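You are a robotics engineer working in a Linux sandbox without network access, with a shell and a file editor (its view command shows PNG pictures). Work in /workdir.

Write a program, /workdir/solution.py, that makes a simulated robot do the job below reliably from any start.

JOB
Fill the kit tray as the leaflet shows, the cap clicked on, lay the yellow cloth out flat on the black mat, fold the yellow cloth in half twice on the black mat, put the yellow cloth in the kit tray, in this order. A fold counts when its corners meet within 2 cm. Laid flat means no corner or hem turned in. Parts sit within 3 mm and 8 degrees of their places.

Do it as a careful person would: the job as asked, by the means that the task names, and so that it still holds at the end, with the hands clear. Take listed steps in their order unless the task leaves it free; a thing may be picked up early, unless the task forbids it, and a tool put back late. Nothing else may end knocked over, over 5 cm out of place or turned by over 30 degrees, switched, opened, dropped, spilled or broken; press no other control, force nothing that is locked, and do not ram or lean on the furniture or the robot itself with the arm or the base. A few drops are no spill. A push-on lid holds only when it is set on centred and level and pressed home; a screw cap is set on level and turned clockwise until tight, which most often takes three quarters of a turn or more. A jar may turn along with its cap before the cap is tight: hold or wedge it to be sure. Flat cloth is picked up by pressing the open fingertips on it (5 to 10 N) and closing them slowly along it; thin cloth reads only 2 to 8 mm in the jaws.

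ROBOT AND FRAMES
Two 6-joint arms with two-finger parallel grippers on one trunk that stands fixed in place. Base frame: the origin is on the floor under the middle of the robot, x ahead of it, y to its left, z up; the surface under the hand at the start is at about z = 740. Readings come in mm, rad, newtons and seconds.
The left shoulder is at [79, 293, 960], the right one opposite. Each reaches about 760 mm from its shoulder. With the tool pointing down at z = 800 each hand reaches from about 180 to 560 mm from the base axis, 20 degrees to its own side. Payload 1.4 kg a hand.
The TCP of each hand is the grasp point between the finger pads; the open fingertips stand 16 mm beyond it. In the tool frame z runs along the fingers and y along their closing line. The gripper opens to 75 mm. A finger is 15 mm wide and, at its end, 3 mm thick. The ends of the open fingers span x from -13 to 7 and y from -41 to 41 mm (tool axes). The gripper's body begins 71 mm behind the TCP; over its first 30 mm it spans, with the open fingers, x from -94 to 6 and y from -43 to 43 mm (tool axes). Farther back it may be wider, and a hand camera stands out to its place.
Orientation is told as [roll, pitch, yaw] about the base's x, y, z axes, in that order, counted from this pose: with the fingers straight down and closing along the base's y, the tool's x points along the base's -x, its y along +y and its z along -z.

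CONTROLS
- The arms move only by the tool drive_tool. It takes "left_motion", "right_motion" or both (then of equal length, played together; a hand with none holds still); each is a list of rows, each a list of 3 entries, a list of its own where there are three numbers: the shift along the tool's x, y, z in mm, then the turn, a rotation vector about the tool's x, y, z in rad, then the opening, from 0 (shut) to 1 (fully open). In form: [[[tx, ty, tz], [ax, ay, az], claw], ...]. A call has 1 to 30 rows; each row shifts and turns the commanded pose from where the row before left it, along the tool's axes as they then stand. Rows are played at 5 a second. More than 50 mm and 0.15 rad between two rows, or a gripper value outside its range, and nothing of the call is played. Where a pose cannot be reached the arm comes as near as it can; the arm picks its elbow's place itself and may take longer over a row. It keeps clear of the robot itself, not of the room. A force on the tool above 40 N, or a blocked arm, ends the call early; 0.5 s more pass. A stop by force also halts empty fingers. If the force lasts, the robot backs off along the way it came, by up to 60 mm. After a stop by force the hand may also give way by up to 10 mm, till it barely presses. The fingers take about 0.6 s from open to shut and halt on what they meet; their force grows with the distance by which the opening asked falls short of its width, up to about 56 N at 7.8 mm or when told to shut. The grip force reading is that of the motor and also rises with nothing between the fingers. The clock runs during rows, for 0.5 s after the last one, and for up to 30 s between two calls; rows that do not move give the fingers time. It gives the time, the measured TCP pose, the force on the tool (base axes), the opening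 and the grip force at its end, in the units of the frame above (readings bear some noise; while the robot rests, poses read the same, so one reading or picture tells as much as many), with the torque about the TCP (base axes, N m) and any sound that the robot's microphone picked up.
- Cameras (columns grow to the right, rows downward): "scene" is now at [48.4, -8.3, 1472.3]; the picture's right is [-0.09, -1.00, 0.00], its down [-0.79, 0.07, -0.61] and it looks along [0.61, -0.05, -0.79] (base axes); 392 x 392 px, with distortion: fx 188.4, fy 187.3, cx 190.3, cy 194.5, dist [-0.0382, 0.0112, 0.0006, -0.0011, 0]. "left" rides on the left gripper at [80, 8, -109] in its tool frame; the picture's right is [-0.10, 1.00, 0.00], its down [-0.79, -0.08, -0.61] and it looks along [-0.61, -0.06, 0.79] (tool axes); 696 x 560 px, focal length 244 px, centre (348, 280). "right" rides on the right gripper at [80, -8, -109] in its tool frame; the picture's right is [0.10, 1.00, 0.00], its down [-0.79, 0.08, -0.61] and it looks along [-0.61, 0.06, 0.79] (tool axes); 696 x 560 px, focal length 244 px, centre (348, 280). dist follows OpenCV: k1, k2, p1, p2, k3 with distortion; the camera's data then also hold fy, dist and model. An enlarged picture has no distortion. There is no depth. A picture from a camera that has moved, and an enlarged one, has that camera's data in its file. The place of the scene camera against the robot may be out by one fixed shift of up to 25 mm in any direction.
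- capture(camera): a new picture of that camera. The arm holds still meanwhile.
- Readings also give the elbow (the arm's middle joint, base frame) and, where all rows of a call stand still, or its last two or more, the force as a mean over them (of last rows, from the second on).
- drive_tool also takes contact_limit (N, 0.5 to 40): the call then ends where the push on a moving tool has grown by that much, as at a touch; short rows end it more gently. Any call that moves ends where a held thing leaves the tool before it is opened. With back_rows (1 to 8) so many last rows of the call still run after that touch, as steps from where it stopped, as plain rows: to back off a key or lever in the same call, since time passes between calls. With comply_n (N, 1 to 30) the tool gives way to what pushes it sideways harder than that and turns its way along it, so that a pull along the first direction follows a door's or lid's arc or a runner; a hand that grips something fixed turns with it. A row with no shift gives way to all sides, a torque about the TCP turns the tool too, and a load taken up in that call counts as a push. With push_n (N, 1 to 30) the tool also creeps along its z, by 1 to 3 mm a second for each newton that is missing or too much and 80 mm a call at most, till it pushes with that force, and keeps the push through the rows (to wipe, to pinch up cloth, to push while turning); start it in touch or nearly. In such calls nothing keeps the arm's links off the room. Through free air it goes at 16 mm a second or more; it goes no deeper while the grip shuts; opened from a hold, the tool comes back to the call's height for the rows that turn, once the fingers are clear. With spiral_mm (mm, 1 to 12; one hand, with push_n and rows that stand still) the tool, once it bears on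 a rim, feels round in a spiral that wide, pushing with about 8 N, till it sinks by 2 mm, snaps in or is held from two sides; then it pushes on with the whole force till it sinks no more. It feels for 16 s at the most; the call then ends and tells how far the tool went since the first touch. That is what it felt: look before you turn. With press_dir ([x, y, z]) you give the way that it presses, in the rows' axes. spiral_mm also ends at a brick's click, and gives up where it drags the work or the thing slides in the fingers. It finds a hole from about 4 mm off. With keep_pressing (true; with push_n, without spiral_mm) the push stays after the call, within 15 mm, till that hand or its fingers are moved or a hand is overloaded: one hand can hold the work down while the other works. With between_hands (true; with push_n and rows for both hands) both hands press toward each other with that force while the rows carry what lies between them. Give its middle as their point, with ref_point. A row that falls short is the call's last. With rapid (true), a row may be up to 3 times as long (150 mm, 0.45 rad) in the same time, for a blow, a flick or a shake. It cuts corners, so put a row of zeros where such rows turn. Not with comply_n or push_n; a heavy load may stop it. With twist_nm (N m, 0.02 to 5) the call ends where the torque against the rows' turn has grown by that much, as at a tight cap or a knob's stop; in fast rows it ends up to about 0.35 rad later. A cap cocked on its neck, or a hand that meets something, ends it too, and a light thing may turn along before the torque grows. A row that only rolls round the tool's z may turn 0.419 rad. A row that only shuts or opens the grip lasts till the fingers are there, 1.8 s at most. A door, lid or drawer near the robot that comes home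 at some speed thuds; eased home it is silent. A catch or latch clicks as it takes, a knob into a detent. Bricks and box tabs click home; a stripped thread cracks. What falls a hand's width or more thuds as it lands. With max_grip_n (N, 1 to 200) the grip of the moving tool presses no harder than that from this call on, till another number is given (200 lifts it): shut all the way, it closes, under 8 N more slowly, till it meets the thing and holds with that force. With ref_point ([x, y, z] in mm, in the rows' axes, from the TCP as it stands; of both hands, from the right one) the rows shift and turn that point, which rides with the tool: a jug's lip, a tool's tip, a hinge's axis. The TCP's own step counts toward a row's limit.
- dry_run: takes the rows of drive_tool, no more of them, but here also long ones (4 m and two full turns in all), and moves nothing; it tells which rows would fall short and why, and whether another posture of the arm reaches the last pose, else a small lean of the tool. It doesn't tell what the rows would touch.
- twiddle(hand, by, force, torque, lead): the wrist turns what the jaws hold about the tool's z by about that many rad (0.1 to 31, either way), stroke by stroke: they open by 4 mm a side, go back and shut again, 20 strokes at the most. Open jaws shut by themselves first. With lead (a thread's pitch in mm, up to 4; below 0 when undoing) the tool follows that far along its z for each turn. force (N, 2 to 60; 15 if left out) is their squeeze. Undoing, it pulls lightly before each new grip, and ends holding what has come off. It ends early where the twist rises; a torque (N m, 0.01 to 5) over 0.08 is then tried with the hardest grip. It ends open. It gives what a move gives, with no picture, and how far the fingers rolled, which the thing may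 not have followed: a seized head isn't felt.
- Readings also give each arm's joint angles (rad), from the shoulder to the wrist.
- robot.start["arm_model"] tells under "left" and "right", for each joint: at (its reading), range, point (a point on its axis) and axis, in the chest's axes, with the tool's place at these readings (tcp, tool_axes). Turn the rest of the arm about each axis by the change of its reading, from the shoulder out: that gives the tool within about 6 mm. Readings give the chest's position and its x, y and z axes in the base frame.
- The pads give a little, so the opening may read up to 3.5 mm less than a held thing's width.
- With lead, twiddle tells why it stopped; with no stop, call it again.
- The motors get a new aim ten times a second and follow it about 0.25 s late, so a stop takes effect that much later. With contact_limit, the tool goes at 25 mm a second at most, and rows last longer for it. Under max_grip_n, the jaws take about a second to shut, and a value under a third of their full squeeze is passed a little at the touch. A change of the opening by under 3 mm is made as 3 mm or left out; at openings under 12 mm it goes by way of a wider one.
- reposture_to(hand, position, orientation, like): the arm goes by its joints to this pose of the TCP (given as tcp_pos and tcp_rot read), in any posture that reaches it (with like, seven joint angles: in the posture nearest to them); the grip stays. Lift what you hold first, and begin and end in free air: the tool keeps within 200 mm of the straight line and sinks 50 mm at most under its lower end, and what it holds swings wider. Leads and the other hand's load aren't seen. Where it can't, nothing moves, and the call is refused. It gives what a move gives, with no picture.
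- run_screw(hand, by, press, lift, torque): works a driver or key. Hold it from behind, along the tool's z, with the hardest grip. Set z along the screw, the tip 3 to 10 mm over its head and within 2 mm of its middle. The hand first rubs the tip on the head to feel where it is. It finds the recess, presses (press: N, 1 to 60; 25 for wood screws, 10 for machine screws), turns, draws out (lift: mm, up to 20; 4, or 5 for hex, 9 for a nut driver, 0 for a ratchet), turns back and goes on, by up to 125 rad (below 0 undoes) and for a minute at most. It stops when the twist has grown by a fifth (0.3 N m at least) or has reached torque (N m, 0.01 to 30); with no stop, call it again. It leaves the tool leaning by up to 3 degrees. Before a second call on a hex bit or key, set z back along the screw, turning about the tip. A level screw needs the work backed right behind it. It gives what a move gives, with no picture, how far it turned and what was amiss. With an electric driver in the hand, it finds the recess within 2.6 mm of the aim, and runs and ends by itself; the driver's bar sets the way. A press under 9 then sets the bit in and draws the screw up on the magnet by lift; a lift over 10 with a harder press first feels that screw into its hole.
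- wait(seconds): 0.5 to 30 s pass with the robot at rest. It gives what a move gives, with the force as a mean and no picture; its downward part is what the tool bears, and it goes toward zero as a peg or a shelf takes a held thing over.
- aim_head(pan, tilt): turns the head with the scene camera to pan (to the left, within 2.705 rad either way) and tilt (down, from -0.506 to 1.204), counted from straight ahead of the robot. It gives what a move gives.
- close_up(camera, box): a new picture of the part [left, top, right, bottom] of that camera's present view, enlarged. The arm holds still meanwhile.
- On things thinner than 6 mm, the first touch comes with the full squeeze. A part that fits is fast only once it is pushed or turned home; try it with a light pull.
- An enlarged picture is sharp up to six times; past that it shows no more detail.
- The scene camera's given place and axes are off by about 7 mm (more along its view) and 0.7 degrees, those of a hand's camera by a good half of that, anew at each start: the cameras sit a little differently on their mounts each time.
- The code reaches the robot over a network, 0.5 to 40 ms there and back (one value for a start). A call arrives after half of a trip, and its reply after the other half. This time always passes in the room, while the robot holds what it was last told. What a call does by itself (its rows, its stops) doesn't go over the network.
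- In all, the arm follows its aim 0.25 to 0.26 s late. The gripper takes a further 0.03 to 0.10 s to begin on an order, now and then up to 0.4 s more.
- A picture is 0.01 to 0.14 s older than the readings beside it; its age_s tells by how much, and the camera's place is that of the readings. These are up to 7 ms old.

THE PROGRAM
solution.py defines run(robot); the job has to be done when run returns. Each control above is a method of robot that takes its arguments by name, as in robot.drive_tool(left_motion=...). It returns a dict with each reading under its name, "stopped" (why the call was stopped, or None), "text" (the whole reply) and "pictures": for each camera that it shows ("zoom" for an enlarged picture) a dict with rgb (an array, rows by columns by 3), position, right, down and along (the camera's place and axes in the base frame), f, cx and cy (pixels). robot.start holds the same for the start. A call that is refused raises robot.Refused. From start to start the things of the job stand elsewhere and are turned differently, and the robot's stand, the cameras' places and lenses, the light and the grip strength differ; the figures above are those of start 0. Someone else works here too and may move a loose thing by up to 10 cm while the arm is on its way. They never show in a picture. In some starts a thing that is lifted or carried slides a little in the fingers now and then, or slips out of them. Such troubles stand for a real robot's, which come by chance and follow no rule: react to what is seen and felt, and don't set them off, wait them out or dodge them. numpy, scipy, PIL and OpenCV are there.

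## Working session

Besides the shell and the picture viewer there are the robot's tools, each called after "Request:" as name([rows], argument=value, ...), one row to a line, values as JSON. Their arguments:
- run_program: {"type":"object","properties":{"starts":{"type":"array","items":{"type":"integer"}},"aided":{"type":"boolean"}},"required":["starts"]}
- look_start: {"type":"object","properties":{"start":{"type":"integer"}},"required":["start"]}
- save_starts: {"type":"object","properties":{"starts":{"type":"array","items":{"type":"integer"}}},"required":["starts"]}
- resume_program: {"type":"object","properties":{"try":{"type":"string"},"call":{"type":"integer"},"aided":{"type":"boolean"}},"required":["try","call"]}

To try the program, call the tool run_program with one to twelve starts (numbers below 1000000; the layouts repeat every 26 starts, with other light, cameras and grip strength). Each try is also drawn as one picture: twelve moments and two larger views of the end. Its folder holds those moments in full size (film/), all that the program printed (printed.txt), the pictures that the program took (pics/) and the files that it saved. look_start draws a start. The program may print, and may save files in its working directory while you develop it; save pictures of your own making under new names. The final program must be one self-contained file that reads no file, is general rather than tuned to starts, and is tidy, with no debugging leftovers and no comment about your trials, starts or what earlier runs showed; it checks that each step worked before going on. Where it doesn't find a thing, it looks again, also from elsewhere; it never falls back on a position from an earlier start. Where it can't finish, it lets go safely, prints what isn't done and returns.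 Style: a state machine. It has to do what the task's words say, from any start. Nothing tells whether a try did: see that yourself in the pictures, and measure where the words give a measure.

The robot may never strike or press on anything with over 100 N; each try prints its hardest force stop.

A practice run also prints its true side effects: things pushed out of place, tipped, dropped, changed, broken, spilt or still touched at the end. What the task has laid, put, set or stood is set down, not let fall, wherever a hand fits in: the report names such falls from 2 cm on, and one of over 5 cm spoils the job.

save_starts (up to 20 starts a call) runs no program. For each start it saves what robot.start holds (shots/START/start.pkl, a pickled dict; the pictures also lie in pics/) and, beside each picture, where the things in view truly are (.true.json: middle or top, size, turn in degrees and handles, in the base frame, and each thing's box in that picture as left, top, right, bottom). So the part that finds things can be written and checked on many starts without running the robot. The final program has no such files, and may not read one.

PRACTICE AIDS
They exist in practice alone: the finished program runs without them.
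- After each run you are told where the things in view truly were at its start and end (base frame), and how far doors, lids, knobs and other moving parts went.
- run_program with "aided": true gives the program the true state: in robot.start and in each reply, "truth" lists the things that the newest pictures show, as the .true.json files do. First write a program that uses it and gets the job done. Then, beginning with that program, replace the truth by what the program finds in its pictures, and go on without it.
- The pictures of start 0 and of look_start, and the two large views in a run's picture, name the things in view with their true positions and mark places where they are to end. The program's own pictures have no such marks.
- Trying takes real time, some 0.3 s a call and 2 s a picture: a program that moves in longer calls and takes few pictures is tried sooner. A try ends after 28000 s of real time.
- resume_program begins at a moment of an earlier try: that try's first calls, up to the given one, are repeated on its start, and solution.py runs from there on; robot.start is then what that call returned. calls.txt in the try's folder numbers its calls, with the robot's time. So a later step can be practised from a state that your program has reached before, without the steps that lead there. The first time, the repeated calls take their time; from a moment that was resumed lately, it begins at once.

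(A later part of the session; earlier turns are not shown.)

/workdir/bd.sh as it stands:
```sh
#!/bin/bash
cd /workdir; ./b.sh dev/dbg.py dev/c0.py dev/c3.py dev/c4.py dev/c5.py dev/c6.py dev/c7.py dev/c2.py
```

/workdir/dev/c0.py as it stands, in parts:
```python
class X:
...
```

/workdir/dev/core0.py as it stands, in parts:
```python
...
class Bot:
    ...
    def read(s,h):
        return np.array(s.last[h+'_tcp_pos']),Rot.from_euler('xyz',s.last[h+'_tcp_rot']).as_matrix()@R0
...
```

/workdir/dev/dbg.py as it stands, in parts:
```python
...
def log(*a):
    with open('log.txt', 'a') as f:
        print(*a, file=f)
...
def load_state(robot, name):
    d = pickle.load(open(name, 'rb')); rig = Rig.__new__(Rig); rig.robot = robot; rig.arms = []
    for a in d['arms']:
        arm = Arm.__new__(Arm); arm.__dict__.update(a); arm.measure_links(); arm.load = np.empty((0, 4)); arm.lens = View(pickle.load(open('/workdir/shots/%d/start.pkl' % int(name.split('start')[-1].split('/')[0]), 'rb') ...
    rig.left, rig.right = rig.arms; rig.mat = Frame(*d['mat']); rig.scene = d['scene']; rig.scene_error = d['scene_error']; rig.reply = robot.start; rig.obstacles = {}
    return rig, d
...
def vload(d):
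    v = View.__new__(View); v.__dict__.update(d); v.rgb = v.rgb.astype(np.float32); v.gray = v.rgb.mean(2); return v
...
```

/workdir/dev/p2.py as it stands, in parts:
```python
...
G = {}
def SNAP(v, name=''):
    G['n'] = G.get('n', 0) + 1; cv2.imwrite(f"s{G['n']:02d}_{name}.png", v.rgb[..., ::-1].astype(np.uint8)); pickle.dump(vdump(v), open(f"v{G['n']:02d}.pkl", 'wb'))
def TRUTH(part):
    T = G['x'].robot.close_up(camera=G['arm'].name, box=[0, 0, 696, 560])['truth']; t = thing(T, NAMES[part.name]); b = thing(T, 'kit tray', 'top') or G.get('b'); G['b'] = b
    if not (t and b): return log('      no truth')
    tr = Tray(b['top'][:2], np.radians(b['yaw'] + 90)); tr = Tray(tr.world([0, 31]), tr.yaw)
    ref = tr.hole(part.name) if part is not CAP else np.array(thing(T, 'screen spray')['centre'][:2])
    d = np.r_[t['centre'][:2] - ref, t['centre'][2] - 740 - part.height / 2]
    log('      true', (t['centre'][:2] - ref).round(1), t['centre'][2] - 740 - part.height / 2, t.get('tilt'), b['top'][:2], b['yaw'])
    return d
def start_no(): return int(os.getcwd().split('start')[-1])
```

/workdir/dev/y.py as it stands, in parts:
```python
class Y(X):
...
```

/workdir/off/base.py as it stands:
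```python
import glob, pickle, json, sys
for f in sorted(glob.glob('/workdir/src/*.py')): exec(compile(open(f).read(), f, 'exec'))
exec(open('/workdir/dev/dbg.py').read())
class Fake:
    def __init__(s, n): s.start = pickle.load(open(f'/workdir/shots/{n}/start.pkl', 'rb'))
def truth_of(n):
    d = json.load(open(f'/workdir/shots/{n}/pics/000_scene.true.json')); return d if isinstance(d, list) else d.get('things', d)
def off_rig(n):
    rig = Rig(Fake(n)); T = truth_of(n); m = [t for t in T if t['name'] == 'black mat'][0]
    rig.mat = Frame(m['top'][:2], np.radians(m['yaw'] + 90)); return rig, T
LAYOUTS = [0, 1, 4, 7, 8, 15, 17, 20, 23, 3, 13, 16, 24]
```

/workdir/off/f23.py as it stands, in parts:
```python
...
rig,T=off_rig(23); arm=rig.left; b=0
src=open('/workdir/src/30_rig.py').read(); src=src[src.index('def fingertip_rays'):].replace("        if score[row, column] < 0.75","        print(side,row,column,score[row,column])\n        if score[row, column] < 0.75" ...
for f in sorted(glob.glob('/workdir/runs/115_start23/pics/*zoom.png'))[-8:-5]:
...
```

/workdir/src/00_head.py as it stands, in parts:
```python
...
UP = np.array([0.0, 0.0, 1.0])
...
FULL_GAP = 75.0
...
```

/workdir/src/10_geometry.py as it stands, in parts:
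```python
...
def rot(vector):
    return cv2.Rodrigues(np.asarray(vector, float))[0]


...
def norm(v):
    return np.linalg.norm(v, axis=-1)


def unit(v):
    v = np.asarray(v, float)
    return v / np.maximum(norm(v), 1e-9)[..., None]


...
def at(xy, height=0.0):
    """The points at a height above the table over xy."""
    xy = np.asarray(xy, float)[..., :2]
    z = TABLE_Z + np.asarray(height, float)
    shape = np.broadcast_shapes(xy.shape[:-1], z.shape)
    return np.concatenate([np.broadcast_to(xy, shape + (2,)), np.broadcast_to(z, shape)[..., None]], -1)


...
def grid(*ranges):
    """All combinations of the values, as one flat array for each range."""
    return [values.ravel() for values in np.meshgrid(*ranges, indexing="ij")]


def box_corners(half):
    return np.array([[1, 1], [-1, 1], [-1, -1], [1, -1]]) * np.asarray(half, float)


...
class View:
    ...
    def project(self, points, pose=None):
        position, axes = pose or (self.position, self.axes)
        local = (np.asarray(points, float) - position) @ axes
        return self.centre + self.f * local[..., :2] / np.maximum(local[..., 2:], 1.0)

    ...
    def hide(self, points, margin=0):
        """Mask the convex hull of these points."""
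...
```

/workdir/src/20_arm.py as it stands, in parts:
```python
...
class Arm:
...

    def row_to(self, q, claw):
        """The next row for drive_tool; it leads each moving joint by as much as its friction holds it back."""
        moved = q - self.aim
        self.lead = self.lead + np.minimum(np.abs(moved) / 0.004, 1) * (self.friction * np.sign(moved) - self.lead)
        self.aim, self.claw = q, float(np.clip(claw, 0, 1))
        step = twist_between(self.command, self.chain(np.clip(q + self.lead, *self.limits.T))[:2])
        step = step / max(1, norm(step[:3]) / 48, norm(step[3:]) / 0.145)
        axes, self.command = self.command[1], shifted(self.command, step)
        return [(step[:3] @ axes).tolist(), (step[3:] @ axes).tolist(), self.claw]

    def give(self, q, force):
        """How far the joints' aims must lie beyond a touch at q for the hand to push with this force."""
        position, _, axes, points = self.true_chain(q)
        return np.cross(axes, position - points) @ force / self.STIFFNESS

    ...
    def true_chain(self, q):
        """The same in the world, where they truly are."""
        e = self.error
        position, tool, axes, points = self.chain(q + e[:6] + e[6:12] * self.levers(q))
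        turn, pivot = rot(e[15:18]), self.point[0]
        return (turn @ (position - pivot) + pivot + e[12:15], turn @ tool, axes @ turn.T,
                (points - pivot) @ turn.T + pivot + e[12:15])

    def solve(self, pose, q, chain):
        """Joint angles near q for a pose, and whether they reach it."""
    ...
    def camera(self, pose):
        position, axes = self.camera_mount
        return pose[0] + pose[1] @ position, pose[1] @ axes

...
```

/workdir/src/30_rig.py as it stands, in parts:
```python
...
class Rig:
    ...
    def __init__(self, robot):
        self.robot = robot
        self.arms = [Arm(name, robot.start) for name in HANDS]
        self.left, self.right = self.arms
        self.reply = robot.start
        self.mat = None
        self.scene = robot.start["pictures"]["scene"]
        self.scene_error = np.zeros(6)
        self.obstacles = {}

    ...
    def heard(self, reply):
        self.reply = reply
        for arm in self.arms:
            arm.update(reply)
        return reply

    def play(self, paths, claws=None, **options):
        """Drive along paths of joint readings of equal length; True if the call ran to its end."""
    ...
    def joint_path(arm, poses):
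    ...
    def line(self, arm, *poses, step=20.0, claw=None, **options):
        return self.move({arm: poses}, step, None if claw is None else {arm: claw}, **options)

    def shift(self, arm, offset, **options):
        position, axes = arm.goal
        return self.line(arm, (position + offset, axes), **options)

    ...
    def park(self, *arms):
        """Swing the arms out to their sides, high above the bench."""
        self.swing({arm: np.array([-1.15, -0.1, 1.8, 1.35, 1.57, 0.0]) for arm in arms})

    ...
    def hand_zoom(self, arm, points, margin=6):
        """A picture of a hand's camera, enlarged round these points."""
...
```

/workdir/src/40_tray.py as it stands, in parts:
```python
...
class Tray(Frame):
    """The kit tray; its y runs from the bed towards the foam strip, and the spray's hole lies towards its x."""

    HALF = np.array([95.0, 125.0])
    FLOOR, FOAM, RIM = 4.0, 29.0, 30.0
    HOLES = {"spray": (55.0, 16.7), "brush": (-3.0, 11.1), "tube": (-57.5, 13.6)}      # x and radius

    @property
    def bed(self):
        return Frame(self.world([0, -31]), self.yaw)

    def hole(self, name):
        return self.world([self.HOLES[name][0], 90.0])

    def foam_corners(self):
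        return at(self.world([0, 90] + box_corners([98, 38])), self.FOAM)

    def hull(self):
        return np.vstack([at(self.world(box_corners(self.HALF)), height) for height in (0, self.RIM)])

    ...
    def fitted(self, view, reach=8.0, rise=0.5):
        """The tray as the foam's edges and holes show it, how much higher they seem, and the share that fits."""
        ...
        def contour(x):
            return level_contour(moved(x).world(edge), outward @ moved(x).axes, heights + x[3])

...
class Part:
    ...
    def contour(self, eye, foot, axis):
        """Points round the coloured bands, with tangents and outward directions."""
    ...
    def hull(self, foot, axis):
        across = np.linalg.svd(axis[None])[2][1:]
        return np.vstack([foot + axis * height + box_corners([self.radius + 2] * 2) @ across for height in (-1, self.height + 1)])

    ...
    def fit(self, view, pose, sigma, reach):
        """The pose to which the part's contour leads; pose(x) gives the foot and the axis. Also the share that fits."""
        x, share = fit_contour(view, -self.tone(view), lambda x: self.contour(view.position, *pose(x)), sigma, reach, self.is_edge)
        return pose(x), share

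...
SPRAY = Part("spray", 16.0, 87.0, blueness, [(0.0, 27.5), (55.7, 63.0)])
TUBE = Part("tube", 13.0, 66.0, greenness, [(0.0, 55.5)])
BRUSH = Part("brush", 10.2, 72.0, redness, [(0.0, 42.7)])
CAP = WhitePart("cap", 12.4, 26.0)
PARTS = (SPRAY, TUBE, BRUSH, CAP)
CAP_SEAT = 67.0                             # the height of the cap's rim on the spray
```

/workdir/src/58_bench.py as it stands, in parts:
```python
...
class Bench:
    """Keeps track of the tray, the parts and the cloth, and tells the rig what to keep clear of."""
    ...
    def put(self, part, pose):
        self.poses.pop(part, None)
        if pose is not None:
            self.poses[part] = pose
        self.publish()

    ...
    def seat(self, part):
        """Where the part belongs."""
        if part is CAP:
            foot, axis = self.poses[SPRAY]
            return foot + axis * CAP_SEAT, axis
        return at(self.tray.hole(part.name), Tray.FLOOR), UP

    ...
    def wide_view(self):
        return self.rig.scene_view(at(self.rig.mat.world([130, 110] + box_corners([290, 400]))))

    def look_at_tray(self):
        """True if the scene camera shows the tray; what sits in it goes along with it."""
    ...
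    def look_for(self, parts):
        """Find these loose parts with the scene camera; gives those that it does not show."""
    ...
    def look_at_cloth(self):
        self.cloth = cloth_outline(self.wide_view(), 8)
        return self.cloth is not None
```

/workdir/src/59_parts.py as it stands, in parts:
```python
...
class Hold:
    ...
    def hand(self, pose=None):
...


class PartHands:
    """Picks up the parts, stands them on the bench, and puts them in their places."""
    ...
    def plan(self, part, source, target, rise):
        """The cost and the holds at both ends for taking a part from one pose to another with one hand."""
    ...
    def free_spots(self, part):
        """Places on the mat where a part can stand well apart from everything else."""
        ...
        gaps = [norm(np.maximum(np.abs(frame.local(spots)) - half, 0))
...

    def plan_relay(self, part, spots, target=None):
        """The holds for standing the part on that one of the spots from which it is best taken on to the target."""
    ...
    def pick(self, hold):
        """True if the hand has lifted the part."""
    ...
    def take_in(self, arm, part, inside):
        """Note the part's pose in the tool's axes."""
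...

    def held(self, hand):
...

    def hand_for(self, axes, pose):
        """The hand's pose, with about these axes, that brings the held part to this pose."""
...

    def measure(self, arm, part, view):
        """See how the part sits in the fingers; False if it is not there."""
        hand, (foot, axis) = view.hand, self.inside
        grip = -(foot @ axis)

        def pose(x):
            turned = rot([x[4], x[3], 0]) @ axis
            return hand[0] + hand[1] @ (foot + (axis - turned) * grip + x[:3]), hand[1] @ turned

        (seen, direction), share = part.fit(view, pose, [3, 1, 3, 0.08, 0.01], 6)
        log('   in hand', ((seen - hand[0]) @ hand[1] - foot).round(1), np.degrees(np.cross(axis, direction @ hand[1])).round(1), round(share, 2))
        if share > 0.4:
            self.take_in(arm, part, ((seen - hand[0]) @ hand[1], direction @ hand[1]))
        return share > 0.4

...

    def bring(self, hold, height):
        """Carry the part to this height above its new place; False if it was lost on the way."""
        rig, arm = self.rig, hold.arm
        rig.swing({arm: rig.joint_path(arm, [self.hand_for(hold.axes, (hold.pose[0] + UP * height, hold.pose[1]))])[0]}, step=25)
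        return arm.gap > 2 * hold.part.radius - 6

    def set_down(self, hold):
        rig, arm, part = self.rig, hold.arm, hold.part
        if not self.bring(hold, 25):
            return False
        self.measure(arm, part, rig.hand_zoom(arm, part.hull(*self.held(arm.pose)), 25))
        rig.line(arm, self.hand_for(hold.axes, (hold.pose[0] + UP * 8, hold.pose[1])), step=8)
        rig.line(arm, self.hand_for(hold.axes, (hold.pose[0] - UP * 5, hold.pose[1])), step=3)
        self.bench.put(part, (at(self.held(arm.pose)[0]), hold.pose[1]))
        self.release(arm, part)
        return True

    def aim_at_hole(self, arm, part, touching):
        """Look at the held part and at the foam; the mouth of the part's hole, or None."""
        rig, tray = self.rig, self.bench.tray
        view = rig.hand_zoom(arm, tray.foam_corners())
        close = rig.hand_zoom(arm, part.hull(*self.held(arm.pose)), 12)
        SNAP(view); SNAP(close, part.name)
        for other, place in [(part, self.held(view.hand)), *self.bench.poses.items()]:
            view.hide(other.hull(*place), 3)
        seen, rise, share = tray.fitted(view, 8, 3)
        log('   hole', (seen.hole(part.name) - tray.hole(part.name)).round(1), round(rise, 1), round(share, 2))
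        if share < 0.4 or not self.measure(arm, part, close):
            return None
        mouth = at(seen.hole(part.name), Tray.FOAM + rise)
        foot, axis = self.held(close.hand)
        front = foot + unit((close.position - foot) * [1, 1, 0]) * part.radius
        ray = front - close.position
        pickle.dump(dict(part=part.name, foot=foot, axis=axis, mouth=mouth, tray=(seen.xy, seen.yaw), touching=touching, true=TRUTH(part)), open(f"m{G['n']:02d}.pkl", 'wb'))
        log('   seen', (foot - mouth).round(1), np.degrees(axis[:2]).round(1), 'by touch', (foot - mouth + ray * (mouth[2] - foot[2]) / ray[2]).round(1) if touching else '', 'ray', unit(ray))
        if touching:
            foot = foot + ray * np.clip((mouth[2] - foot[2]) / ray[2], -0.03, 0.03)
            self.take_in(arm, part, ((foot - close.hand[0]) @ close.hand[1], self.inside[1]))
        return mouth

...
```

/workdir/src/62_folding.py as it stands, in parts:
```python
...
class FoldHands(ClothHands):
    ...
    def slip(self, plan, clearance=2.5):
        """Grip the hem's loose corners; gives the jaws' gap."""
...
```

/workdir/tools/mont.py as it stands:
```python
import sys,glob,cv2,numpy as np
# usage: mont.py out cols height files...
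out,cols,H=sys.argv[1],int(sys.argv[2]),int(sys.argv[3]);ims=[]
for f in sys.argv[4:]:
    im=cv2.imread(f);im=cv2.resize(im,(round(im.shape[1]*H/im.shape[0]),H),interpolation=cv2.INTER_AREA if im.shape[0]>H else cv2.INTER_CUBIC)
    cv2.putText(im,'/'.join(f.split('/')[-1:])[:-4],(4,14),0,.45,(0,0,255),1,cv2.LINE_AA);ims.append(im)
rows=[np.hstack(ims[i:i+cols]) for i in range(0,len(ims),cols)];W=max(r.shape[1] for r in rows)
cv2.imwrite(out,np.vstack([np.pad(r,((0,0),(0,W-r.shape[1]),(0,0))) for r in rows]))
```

View /workdir/view/a.png

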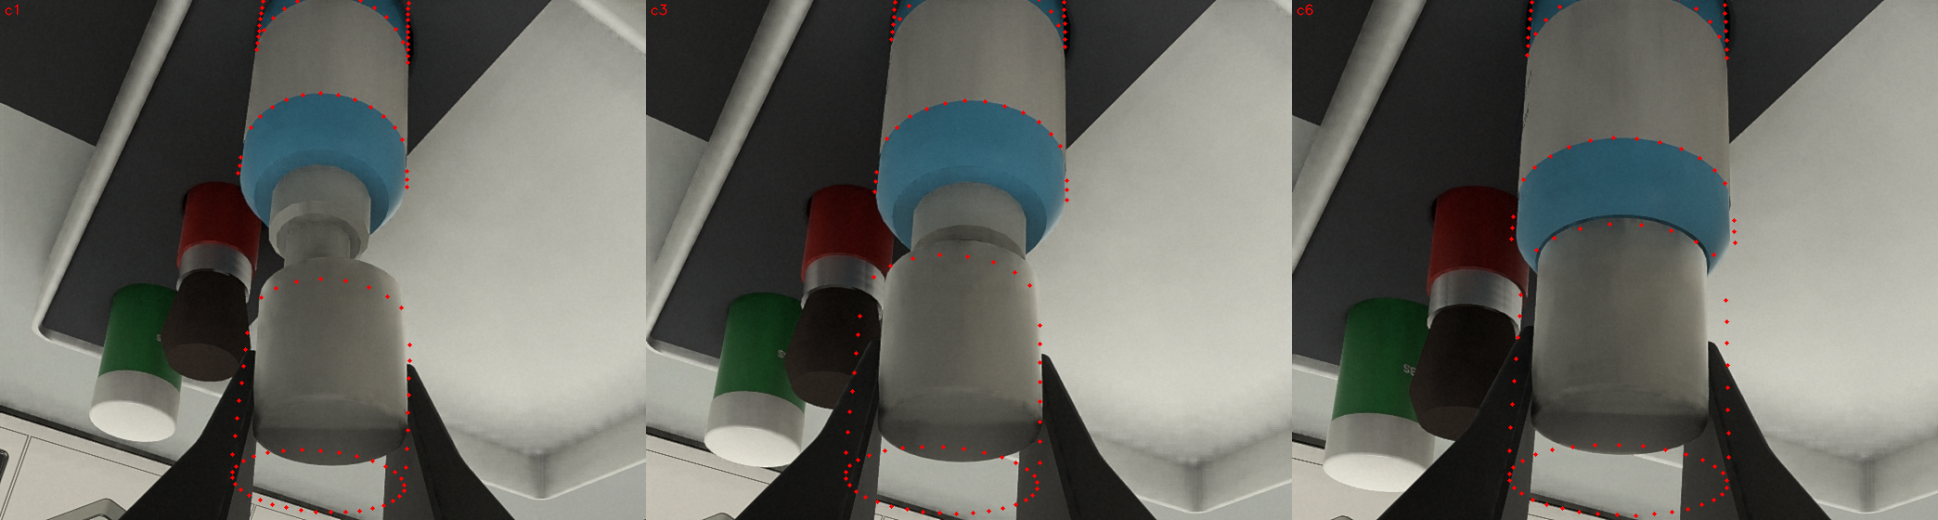

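```bash
cd /workdir && cat > off/cap1.py <<'E'
exec(open('/workdir/off/base.py').read())
true = {1: (-3, 5, 96), 2: (-3, 4, 88), 3: (0, 0, 83), 6: (1, 0, 70), 7: (1, -1, 70)}
rng = np.random.default_rng(1)
for r_s, r_c, h in ((16, 12.4, 26), (16, 12.0, 26)):
  SPRAY.radius, CAP.radius, CAP.height = r_s, r_c, h
  for k in (1, 2, 3, 6, 7):
    v = vload(pickle.load(open(f'/workdir/runs/126_start25/v{k:02d}.pkl', 'rb'))); hp, hR = v.hand
    out = []
    for t in range(4):
        c0 = hp + hR @ ([10, 0, 17] + rng.normal(size=3) * [2, 0, 2] * (t > 0))
        (cf, ca), cs = CAP.fit(v, lambda x: (c0 + hR @ x[:3], rot(hR @ [x[4], x[3], 0]) @ UP), [3, 1, 3, .05, .01], 4); out.append(((cf - hp) @ hR).round(1).tolist())
        if t == 0: keep = (cf, ca, cs)
    cf, ca, cs = keep
    im = v.rgb[..., ::-1].astype(np.uint8).copy()
    v.hide(CAP.hull(cf, ca))
    s0 = cf - np.array(true[k]) + [0, 0, 3.5]
    (sf, sa), ss = SPRAY.fit(v, lambda x: (s0 + x[:3], rot([x[3], x[4], 0]) @ UP), [5, 5, 5, .03, .03], 5)
    d = cf - (sf + sa * 66.5) + [0, 0, 70]
    print(k, out, np.degrees(ca[:2]).round(1), round(cs, 2), 'spray', sf.round(1), np.degrees(sa[:2]).round(1), round(ss, 2), 'err', (d - true[k]).round(1))
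    for P, pose in ((CAP, (cf, ca)), (SPRAY, (sf, sa))):
        for p in v.project(P.contour(v.position, *pose)[0]): cv2.circle(im, tuple(np.clip(p, -999, 999).round().astype(int).tolist()), 2, (0, 0, 255), -1)
    if r_c == 12.4: cv2.imwrite(f'/workdir/view/c{k}.png', im)
E
python3 off/cap1.py; python3 tools/mont.py view/a.png 3 520 view/c[136].png
```

```text
1 [[10.6, -0.3, 14.1], [9.0, 0.5, 15.9], [9.9, 0.0, 15.0], [13.2, -1.0, 13.1]] [ 1.8 -0.6] 0.64 spray [519.7 -54.9 747.3] [-2.3  0.3] 0.8 err [ 0.3 -0.9  5.6]
2 [[9.8, -0.2, 13.7], [12.4, -0.6, 12.5], [8.7, -0.6, 14.7], [10.1, -0.4, 15.6]] [-0.4  0.2] 0.29 spray [520.7 -56.6 746.5] [-2.2  0.2] 0.79 err [ 0.9 -1.3  6.8]
3 [[11.5, -0.8, 11.4], [11.6, -0.7, 11.3], [15.0, -0.6, 20.0], [14.4, -0.5, 21.1]] [ 0.9 -0.3] 0.39 spray [519.4 -56.3 746.2] [-1.6  0.2] 0.81 err [-1.1 -0.6  7.4]
6 [[10.8, -0.5, 12.6], [11.3, -0.8, 12.0], [10.8, -0.6, 12.7], [11.2, -0.7, 11.9]] [-0.6  0.2] 0.35 spray [524.5 -53.8 744.4] [-1.3  0.5] 0.78 err [ 1.  -0.8  5.3]
7 [[10.4, 1.2, 19.0], [8.9, 0.1, 15.5], [14.0, -0.9, 17.5], [10.4, 1.2, 18.7]] [ 5.5 -1.6] 0.55 spray [537.  -48.3 742.5] [-1.1  0.1] 0.69 err [ 6.8  0.9 -0.2]
1 [[10.9, -0.2, 13.8], [9.8, 1.0, 14.5], [11.2, 0.5, 12.9], [11.4, -0.3, 13.2]] [ 1.1 -0.4] 0.44 spray [519.7 -54.9 747.4] [-2.4  0.3] 0.8 err [-0.  -0.6  5.7]
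2 [[11.1, -0.4, 12.2], [13.1, -0.8, 9.4], [11.7, -0.2, 15.0], [10.0, -0.5, 13.0]] [-0.3  0.1] 0.29 spray [520.5 -56.5 746.8] [-2.3  0.3] 0.77 err [-0.6 -0.9  7.1]
3 [[10.4, -0.4, 12.4], [10.9, 0.1, 12.0], [14.5, -1.0, 12.6], [11.7, -0.2, 10.8]] [ 0.1 -0.1] 0.35 spray [519.7 -56.4 746. ] [-1.7  0.2] 0.86 err [ 0.3 -0.6  7.3]
6 [[10.9, -0.1, 12.8], [11.5, -0.3, 12.6], [9.8, 0.1, 14.6], [11.9, -0.5, 11.0]] [-0.1  0. ] 0.36 spray [524.5 -53.8 744.3] [-1.3  0.5] 0.78 err [ 1.1 -0.4  5.1]
7 [[11.6, 0.9, 17.5], [11.3, 0.8, 18.3], [10.3, 0.4, 18.3], [12.1, 0.8, 17.9]] [ 5.2 -1.5] 0.43 spray [536.8 -48.2 742.9] [-1.3  0.2] 0.75 err [ 5.4  1.  -0. ]
```

View /workdir/view/a.png

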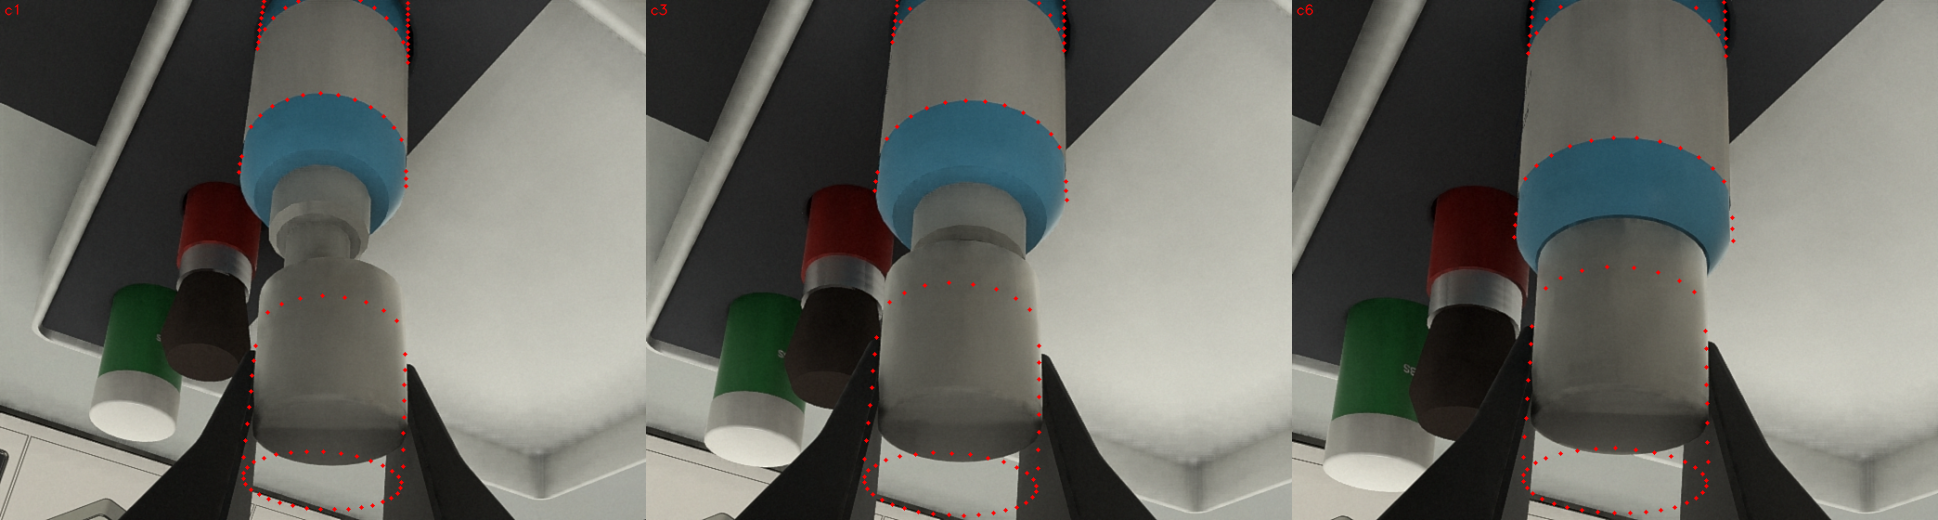

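```bash
cd /workdir && sed -i 's/\[10, 0, 17\]/[12, 0, 21.5]/' off/cap1.py; python3 off/cap1.py; python3 tools/mont.py view/a.png 3 520 view/c[136].png
```

```text
1 [[14.0, -0.4, 21.9], [13.6, -0.5, 22.2], [14.1, -0.4, 21.5], [12.9, -0.2, 23.5]] [ 4.8 -1.4] 0.8 spray [520.2 -54.9 746. ] [-1.9  0. ] 0.74 err [-0.1 -0.9 -1.5]
2 [[14.2, -0.4, 21.7], [13.0, -0.4, 23.4], [13.8, -0.5, 22.2], [12.8, -0.4, 23.7]] [ 5.2 -1.5] 0.74 spray [521.  -56.6 745.6] [-1.9  0. ] 0.77 err [ 0.1 -1.2 -1.4]
3 [[13.9, -0.5, 22.0], [13.8, -0.4, 22.1], [13.5, -0.5, 22.7], [13.6, -0.6, 22.6]] [ 4.9 -1.5] 0.76 spray [520.3 -56.4 744.6] [-1.3 -0.1] 0.75 err [ 0.6 -0.8 -1.4]
6 [[14.9, -0.6, 21.2], [15.1, -0.6, 20.9], [15.1, -0.6, 21.0], [15.1, -0.6, 20.9]] [ 5.4 -1.6] 0.71 spray [524.8 -53.8 743.6] [-0.9  0.2] 0.82 err [ 1.2 -0.5 -3.4]
7 [[14.9, -1.1, 17.4], [12.9, -0.3, 18.8], [15.4, -1.1, 16.9], [15.7, -1.1, 16.3]] [-2.7  0.8] 0.59 spray [536.1 -48.  744. ] [-1.8  0.1] 0.71 err [ 3.4 -0.1 -3. ]
1 [[15.1, -0.5, 20.1], [13.0, -0.4, 15.7], [15.6, -0.8, 13.8], [15.2, -0.6, 19.9]] [ 6.6 -2. ] 0.65 spray [520.1 -54.9 746.2] [-1.9  0. ] 0.74 err [-1.8 -0.5 -0.6]
2 [[15.1, -0.6, 20.2], [15.4, -0.6, 19.7], [13.5, -0.3, 22.4], [15.3, -0.6, 19.9]] [ 5.4 -1.6] 0.9 spray [520.9 -56.6 745.7] [-1.8  0. ] 0.74 err [-1.4 -1.  -0.6]
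3 [[14.8, -0.4, 20.6], [13.5, -0.2, 22.5], [13.8, -0.3, 22.2], [13.9, -0.9, 13.3]] [ 4.8 -1.5] 0.7 spray [520.  -56.3 744.7] [-1.1 -0.1] 0.81 err [-0.8 -0.3 -0.7]
6 [[15.9, -0.6, 19.7], [15.3, -0.5, 20.8], [15.3, -0.5, 20.9], [16.5, -0.9, 18.8]] [ 5.1 -1.5] 0.65 spray [524.6 -53.8 743.9] [-1.   0.3] 0.79 err [-0.1 -0.2 -2.9]
7 [[16.0, -1.2, 15.8], [15.8, -1.2, 16.0], [16.4, -1.3, 15.2], [16.0, -1.3, 15.8]] [-3.   0.9] 0.63 spray [536.  -48.  744.1] [-1.9  0.1] 0.69 err [ 1.8  0.2 -2.5]
```

View /workdir/view/a.png

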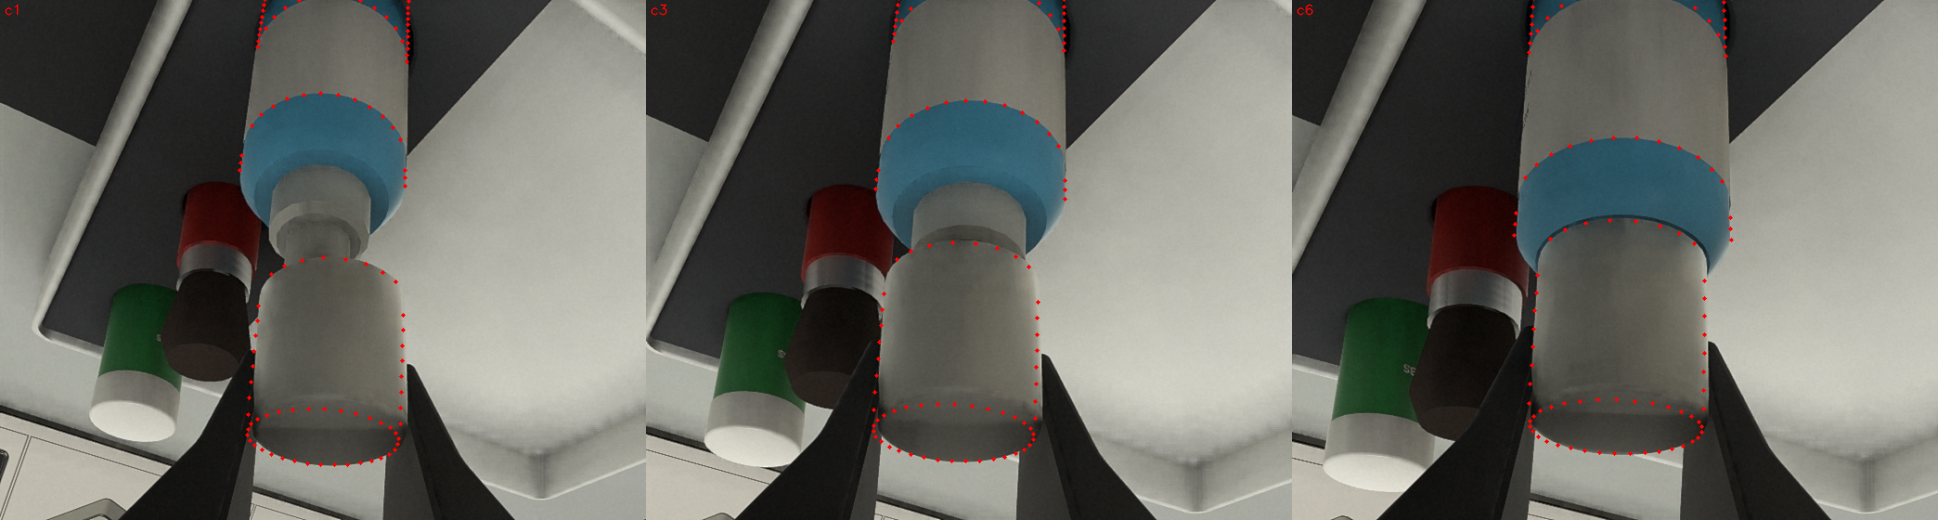

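```bash
cd /workdir && cat > off/foam1.py <<'E'
exec(open('/workdir/off/base.py').read())
rows = []
P = dict(spray=SPRAY, tube=TUBE, brush=BRUSH)
for f in sorted(glob.glob('/workdir/runs/122*/m*.pkl')):
    m = pickle.load(open(f, 'rb')); k = int(f[-6:-4]); d = os.path.dirname(f)
    v, c = (vload(pickle.load(open(f'{d}/v{j:02d}.pkl', 'rb'))) for j in (k - 1, k)); part = P[m['part']]
    v.hide(part.hull(m['foot'], m['axis']), 3); out = []
    for foam in (27., 29.):
        Tray.FOAM = foam; t, rise, sh = Tray(*m['tray']).fitted(v, 4, 3); out.append(f'{sh:.2f} {rise:5.1f}')
        if foam == 27: mouth = at(t.hole(part.name), foam + rise)
    (foot, axis), sh = part.fit(c, lambda x: (m['foot'] + x[:3], rot([x[3], x[4], 0]) @ m['axis']), [4, 4, 4, .06, .06], 3)
    tr = m['true']; err = None if tr is None else (foot - mouth + [0, 0, 27] - tr)
    ray = unit(foot - c.position)
    print(d[-7:], m['part'], int(m['touching']), out, 'err', err.round(1) if err is not None else None, 'along', None if err is None else round(err @ ray, 1), 'dist', round(norm(foot - c.position)), np.degrees(axis[:2]).round(1), round(sh, 2))
E
python3 off/foam1.py
```

```text
_start1 spray 0 ['0.56   2.1', '0.44  -0.0'] err [ 2.3 -0.2 -1.9] along 2.0 dist 162 [-0.9 -0.6] 0.79
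_start1 spray 1 ['0.64   0.7', '0.43  -0.5'] err [ 0.1 -1.7  1.7] along -2.3 dist 160 [-1.  -1.8] 0.77
_start1 spray 1 ['0.75  -0.9', '0.46  -1.7'] err [-1.6 -4.1  6.3] along -7.4 dist 159 [-0.3  0.4] 0.79
_start1 tube 0 ['0.59  -0.4', '0.54  -2.0'] err [ 1.4 -0.3  0.8] along -0.2 dist 163 [-1.7 -4.2] 1.0
_start1 tube 1 ['0.59  -1.5', '0.57  -2.6'] err [ 3.6 -0.9  1.1] along 0.0 dist 163 [-2.1 -0.4] 0.98
start14 spray 0 ['0.83   0.2', '0.67  -1.9'] err [-0.2 -1.2  1. ] along -1.5 dist 146 [-1.1 -1.2] 0.77
start14 tube 0 ['0.59   0.8', '0.61  -2.5'] err [ 2.2 -1.4  1.4] along -0.5 dist 138 [-4.5 -4.1] 0.94
start14 tube 1 ['0.63  -0.6', '0.60  -3.8'] err [ 0.7 -2.3  1.8] along -2.1 dist 138 [-2.  -0.4] 0.94
start17 spray 0 ['0.75   0.2', '0.51  -1.8'] err [0.2 0.  1.1] along -0.5 dist 147 [-0.2 -1.1] 0.77
start17 tube 0 ['0.55   1.1', '0.54  -0.8'] err [ 2.8  0.8 -1.3] along 2.1 dist 159 [-1.  -2.2] 1.0
start17 tube 1 ['0.55  -0.1', '0.54  -2.1'] err [ 1.8 -1.  -0. ] along -0.2 dist 158 [-0.6 -0.2] 1.0
start17 brush 0 ['0.59   0.5', '0.59  -1.6'] err [ 6.4  0.3 -5.6] along 8.3 dist 159 [1.8 2.4] 0.76
start17 brush 1 ['0.58  -0.8', '0.59  -2.9'] err [ 2.8 -0.1  1.3] along 1.1 dist 152 [-4.  -1.8] 0.81
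start17 brush 1 ['0.48  -0.3', '0.47  -2.5'] err [ 2.1 -0.   1. ] along 0.7 dist 151 [-2.9 -1.7] 0.85
start17 brush 1 ['0.61  -0.4', '0.62  -2.5'] err [ 0.8 -1.1  0.7] along -0.2 dist 151 [-0.4  0. ] 0.85
start17 brush 1 ['0.51  -0.1', '0.53  -2.2'] err [ 1.  -1.1  0.7] along -0.1 dist 151 [-0.8 -0.6] 0.91
start17 brush 1 ['0.51  -0.0', '0.49  -2.4'] err [-3.  -3.3  1.4] along -3.9 dist 145 [3.7 1.9] 0.87
start17 brush 1 ['0.48  -0.6', '0.47  -2.7'] err [ 0.1 -1.   0.9] along -0.8 dist 145 [-1.7 -0.6] 0.85
start17 brush 1 ['0.48  -1.1', '0.42   0.0'] err [ 1.2 -2.  -0.5] along 0.6 dist 146 [0.4 1.8] 0.82
start25 spray 0 ['0.67   1.6', '0.67  -0.3'] err [ 2.2  1.1 -1.2] along 2.3 dist 155 [-0.4 -1.1] 0.75
start25 tube 0 ['0.52  -0.6', '0.55   1.2'] err [ 1.   1.8 -0.5] along 1.7 dist 152 [-1.4 -1.2] 0.96
start25 brush 0 ['0.59   1.0', '0.58  -0.9'] err [ 5.5 -0.1 -4.9] along 7.2 dist 154 [0.6 0.4] 0.84
start25 brush 1 ['0.60  -0.0', '0.60  -2.0'] err [1.9 0.3 2. ] along -0.3 dist 147 [-3.1  0.4] 0.86
```

```bash
cd /workdir && sed -i 's/FLOOR, FOAM, RIM = 4.0, 29.0, 30.0/FLOOR, FOAM, RIM = 4.0, 27.0, 30.0/; s/^CAP_SEAT = 67.0 .*/CAP_SEAT, COLLAR = 66.5, 75.5               # heights on the spray: of the cap'"'"'s rim when it is on, and of the collar'"'"'s top/' src/40_tray.py && python3 - <<'E'
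p='src/20_arm.py'; s=open(p).read()
s=s.replace('''    def row_to(self, q, claw):''','''    def relax(self):
        """Aim at where the joints are, so that the hand presses on nothing."""
        self.aim, self.lead = self.q.copy(), np.zeros(6)

    def nudge(self, turns):
        """Lead the joints that are to turn a little further than before, until they slip."""
        senses = np.sign(turns)
        strain = np.maximum(senses * (self.aim + self.lead - self.q) + 0.0015, 0.6 * self.friction + 0.6 * np.abs(turns))
        self.aim = np.where(senses, self.q + turns, self.aim)
        self.lead = np.where(senses, senses * strain - turns, self.lead)

    def row_to(self, q, claw):''')
open(p,'w').write(s)
p='src/30_rig.py'; s=open(p).read()
s=s.replace('''        self.reply = reply
        for arm in self.arms:''','''        self.reply = reply
        self.snaps += "snap" in reply["text"] or "click" in reply["text"]
        for arm in self.arms:''')
s=s.replace('''        self.reply = robot.start
''','''        self.reply, self.snaps = robot.start, 0
''')
open(p,'w').write(s)
p='dev/dbg.py'; s=open(p).read()
s=s.replace("rig.reply = robot.start;","rig.reply = robot.start; rig.snaps = 0;"); open(p,'w').write(s)
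p='src/59_parts.py'; s=open(p).read()
a=s.index("    def measure(self, arm, part, view):"); b=s.index("    def bring(self, hold, height):")
s=s[:a]+'''    def measure(self, arm, part):
        """See how the part sits in the fingers; gives the picture, or None if the part is not there."""
        view = self.rig.hand_zoom(arm, part.hull(*self.held(arm.pose)), 20)
        hand, (foot, axis) = view.hand, self.inside
        grip = -(foot @ axis)

        def pose(x):
            turned = rot([x[4], x[3], 0]) @ axis
            return hand[0] + hand[1] @ (foot + (axis - turned) * grip + x[:3]), hand[1] @ turned

        slips = np.array([np.r_[axis * down + np.cross([0, 1, 0], axis) * out, turn, 0]
                          for down, out, turn in zip(*grid(np.arange(-6, 19, 3), np.arange(-6, 7, 3), np.arange(-3, 4) * 0.1))])
        scores = part.scores(view, *map(np.array, zip(*map(pose, slips))))
        fits = [part.fit(view, lambda x: pose(slip + x), [2.5, 0.4, 2.5, 0.03, 0.005], 4) for slip in (np.zeros(5), slips[scores.argmax()])]
        (seen, direction), share = fits[int(fits[1][1] > fits[0][1] + 0.15)]
        log('   in hand', ((seen - hand[0]) @ hand[1] - foot).round(1), np.degrees(np.cross(axis, direction @ hand[1])).round(1), [round(f[1], 2) for f in fits]); SNAP(view, part.name)
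        if share < 0.4:
            return None
        self.take_in(arm, part, ((seen - hand[0]) @ hand[1], direction @ hand[1]))
        return view

    def release(self, arm, part):
        rig = self.rig
        arm.relax()
        rig.grip({arm: arm.claw}, 1)
        rig.grip({arm: (2 * part.radius + 20) / FULL_GAP}, 4, max_grip_n=200)
        arm.load = np.empty((0, 4))
        position, axes = arm.goal
        rig.line(arm, (position - axes[:, 2] * self.STAND_OFF, axes), step=12)

'''+s[b:]
s=s.replace("self.measure(arm, part, rig.hand_zoom(arm, part.hull(*self.held(arm.pose)), 25))","self.measure(arm, part)")
a=s.index("    def aim_at_hole(self")
s=s[:a]+'''    def mouth(self, arm, part):
        """The middle of the rim that the held part has to pass, as the hand's camera shows it, or None."""
        rig, tray = self.rig, self.bench.tray
        if part is CAP:
            foot, axis = self.bench.poses[SPRAY]
            view = rig.hand_zoom(arm, SPRAY.hull(foot + axis * 12, axis))
            view.hide(CAP.hull(*self.held(view.hand)))
            view.hide(at(foot[:2] + box_corners([19, 19]), 18), 0)
            (seen, axis), share = SPRAY.fit(view, lambda x: (foot + x[:3], rot([x[3], x[4], 0]) @ UP), [6, 6, 3, 0.015, 0.015], 8)
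            log('   spray', (seen - foot).round(1), np.degrees(axis[:2]).round(1), round(share, 2)); SNAP(view)
            return seen + axis * COLLAR if share > 0.4 else None
        view = rig.hand_zoom(arm, tray.foam_corners())
        for other, place in [(part, self.held(view.hand)), *self.bench.poses.items()]:
            view.hide(other.hull(*place), 3)
        seen, rise, share = tray.fitted(view, 10, 3)
        log('   hole', (seen.hole(part.name) - tray.hole(part.name)).round(1), round(rise, 1), round(share, 2)); SNAP(view)
        return at(seen.hole(part.name), Tray.FOAM + rise) if share > 0.35 else None

    def landing(self, q, arm, height):
        """Where the held part's foot comes to a height if the shoulder alone lowers it, and how each joint moves that point."""
        position, tool, axes, points = arm.true_chain(q)
        foot = self.held((position, tool))[0]
        slopes = np.cross(axes, foot - points)
        fall = slopes[1] / slopes[1, 2]
        return foot + fall * (height - foot[2]), (slopes - np.outer(slopes[:, 2], fall))[:, :2], slopes[1, 2]

    def hover(self, hold, mouth, height):
        """Come down to this height, to where the shoulder alone would lower the part on to the mouth."""
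        arm = hold.arm
        point = mouth + UP * height
        point = point + mouth - self.landing(self.rig.joint_path(arm, [self.hand_for(hold.axes, (point, UP))])[0], arm, mouth[2])[0]
        self.rig.line(arm, *[self.hand_for(hold.axes, (point + UP * rise, UP)) for rise in (8, 0)], step=5)

    def dip(self, arm, mouth, depth):
        """Line the part up over the mouth and lower it by the shoulder alone; True once it is in by this depth."""
        rig = self.rig
        for n in range(16):
            point, slopes, _ = self.landing(arm.q, arm, mouth[2])
            turns = np.zeros(6)
            turns[[0, 3]] = np.linalg.solve(slopes[[0, 3]].T, (mouth - point)[:2])
            turns *= np.abs(turns) * norm(slopes) > 0.5 + 0.02 * n
            if not turns.any():
                break
            arm.nudge(turns)
            rig.grip({arm: arm.claw}, 1)
        point, _, lever = self.landing(arm.q, arm, mouth[2])
        log('   lined up', n, (point - mouth)[:2].round(1), 'height', round(self.held(arm.pose)[0][2] - mouth[2], 1))
        start = np.r_[arm.aim[0], arm.q[1], arm.aim[2:]]
        height = self.held(arm.pose)[0][2] - mouth[2]
        for below in np.arange(depth - 2, depth + 13, 3.5):
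            end = start - np.eye(6)[1] * (height + below) / lever
            rig.play({arm: np.linspace(arm.aim, end, 2 + int(abs((end - arm.aim)[1] * lever) / 4))[1:]})
            if self.held(arm.pose)[0][2] < mouth[2] - depth:
                break
        log('   dipped', below, (self.held(arm.pose)[0] - mouth).round(1), arm.force); TRUTH(G['part'])
        return self.held(arm.pose)[0][2] < mouth[2] - depth

    def gauge(self, arm, part):
        """With the part resting on the rim, its distance from the camera can be told exactly."""
        mouth, view = self.mouth(arm, part), self.measure(arm, part)
        if mouth is None or view is None:
            return False
        foot = self.held(view.hand)[0]
        ray = foot + unit((view.position - foot) * [1, 1, 0]) * part.radius - view.position
        foot = foot + ray * np.clip((mouth[2] - foot[2]) / ray[2], -0.06, 0.06)
        log('   by touch', (foot - mouth).round(1), 'moved', (foot - self.held(view.hand)[0]).round(1))
        self.take_in(arm, part, ((foot - view.hand[0]) @ view.hand[1], self.inside[1]))
        return True

    def insert(self, hold):
        """Set the part lightly on its hole, or the cap on the spray, with a better aim each time, until it goes home."""
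        rig, arm, part = self.rig, hold.arm, hold.part
        G['part'] = part
        depth, height = (COLLAR - CAP_SEAT, 18) if part is CAP else (Tray.FOAM - Tray.FLOOR, 8)
        if not self.bring(hold, depth + height + 10) or self.measure(arm, part) is None:
            return False
        for lead in (0, 0, 0, 1.2, -1.2, 0, 2.2, -2.2, 0):
            mouth = self.mouth(arm, part)
            if mouth is not None:
                self.hover(hold, mouth, height)
                mouth = self.mouth(arm, part)
            if mouth is None:
                return False
            mouth = mouth + unit((mouth - arm.camera(arm.pose)[0]) * [1, 1, 0]) * lead
            if part is CAP:
                self.dip(arm, mouth + UP * 10, 1)
            if self.dip(arm, mouth, 4):
                break
            found = self.gauge(arm, part)
            arm.relax()
            rig.shift(arm, UP * (height + 10), step=6)
            if not found:
                return False
        else:
            return False
        if not self.press_home(arm, part, mouth[2] - depth):
            return False
        self.bench.put(part, self.bench.seat(part))
        self.release(arm, part)
        return True

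    def press_home(self, arm, part, level):
        """Lower the part to its seat; the cap is pressed until it snaps on."""
        rig, snaps = self.rig, self.rig.snaps
        arm.relax()
        rig.shift(arm, UP * (level - 2 - self.held(arm.pose)[0][2]), step=4)
        log('   in', round(self.held(arm.pose)[0][2] - level, 1), arm.force, rig.snaps - snaps)
        for force in (6, 10, 15, 22) if part is CAP else (3, 6):
            if rig.snaps > snaps or part is not CAP and self.held(arm.pose)[0][2] < level + 2.5:
                break
            rig.play({arm: np.linspace(arm.aim, arm.q + arm.give(arm.q, -UP * force), 4)[1:]})
            log('   pressed', force, round(self.held(arm.pose)[0][2] - level, 1), arm.force, rig.snaps - snaps)
        TRUTH(part)
        return part is not CAP or rig.snaps > snaps
'''
open(p,'w').write(s)
E
cat > dev/p3.py <<'E'
@guard
def run(robot):
    x = G['x'] = Y(robot) if robot.start['clock'] < 1 else X(robot, f'/workdir/runs/115_start{start_no()}/state.pkl'); rig = x.rig; B = Bench(rig); P = PartHands(rig, B)
    t0 = time.process_time(); log(B.look_at_tray(), B.look_at_cloth(), B.look_for(PARTS), round(time.process_time() - t0))
    for part in (SPRAY, CAP, BRUSH, TUBE):
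        for _ in range(3):
            t0 = time.process_time(); cost, a, b = P.plan(part, B.poses[part], B.seat(part), 40); direct = cost < 0.9
            if not direct:
                a2, b2 = P.plan_relay(part, P.free_spots(part), B.seat(part))
                if a2 is None or _ > 0 and a is not None: direct = True
                else: a, b = a2, b2
            if a is None: log('no plan', part.name); break
            G['arm'] = a.arm; log(part.name, 'direct' if direct else 'relay', a.arm.name, round(cost, 2), 'tilt', round(np.arccos(-a.axes[2, 2]), 2), b.pose[0].round(), 'cpu', round(time.process_time() - t0, 1))
            rig.park(rig.other(a.arm))
            if not P.pick(a): log('pick failed'); rig.park(a.arm); B.look_for([part]); continue
            ok = P.insert(b) if direct else P.set_down(b); log('  done', ok); TRUTH(part)
            if not ok: return
            if direct: break
    rig.park(*rig.arms); SNAP(B.wide_view())
E
./b.sh dev/dbg.py dev/c0.py dev/y.py dev/p2.py dev/p3.py
```

```text
(no output)
```

Request:
resume_program(try="115_start17", call=51, aided=true)

```text
start 17: the program ran to its end; ended at 227 s after 169 calls; force stops 0; side effects: none; picture: runs/127_start17/film.png
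truly, at the start (base frame, mm): screen spray middle [667.0, 347.0, 784.0], turned -114.0 degrees; dust brush middle [595.0, 169.0, 776.0], turned -62.0 degrees; swab tube middle [460.0, -7.0, 773.0], turned -99.0 degrees; spray cap middle [569.0, 325.0, 753.0], turned -84.0 degrees; yellow cloth middle [308.0, 519.0, 759.0], its own corners [[339.0, 642.0, 743.0], [315.0, 533.0, 741.0], [382.0, 456.0, 741.0], [211.0, 513.0, 741.0]], 31% lying open; black mat top [372.0, 215.0, 740.0], turned -90.0 degrees; kit tray top [495.0, 504.0, 744.0], turned -90.0 degrees; keyboard unit middle [522.0, -447.0, 745.0], turned -88.0 degrees; terminal case middle [585.0, -295.0, 766.0], turned -90.0 degrees; display unit middle [612.0, -447.0, 744.0], turned -92.0 degrees; cell cradle middle [535.0, -570.0, 744.0], turned -90.0 degrees; kit tray middle [495.0, 535.0, 755.0], turned -90.0 degrees; face plate middle [585.0, -120.0, 755.0], turned -90.0 degrees; panel rest middle [585.0, -120.0, 746.0], turned -90.0 degrees; thumb nut middle [505.0, -5.0, 745.0], turned -90.0 degrees
truly, at the end (base frame, mm): screen spray middle [546.0, 625.0, 787.0], turned -49.0 degrees; dust brush middle [487.0, 624.0, 780.0], turned -10.0 degrees; swab tube middle [432.0, 624.0, 777.0], turned 29.0 degrees; spray cap middle [569.0, 325.0, 753.0], turned -84.0 degrees; yellow cloth middle [308.0, 519.0, 759.0], its own corners [[339.0, 642.0, 743.0], [315.0, 533.0, 741.0], [382.0, 456.0, 741.0], [211.0, 513.0, 741.0]], 31% lying open; black mat top [372.0, 215.0, 740.0], turned -90.0 degrees; kit tray top [492.0, 502.0, 744.0], turned -89.0 degrees; kit tray middle [491.0, 533.0, 755.0], turned -89.0 degrees
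```

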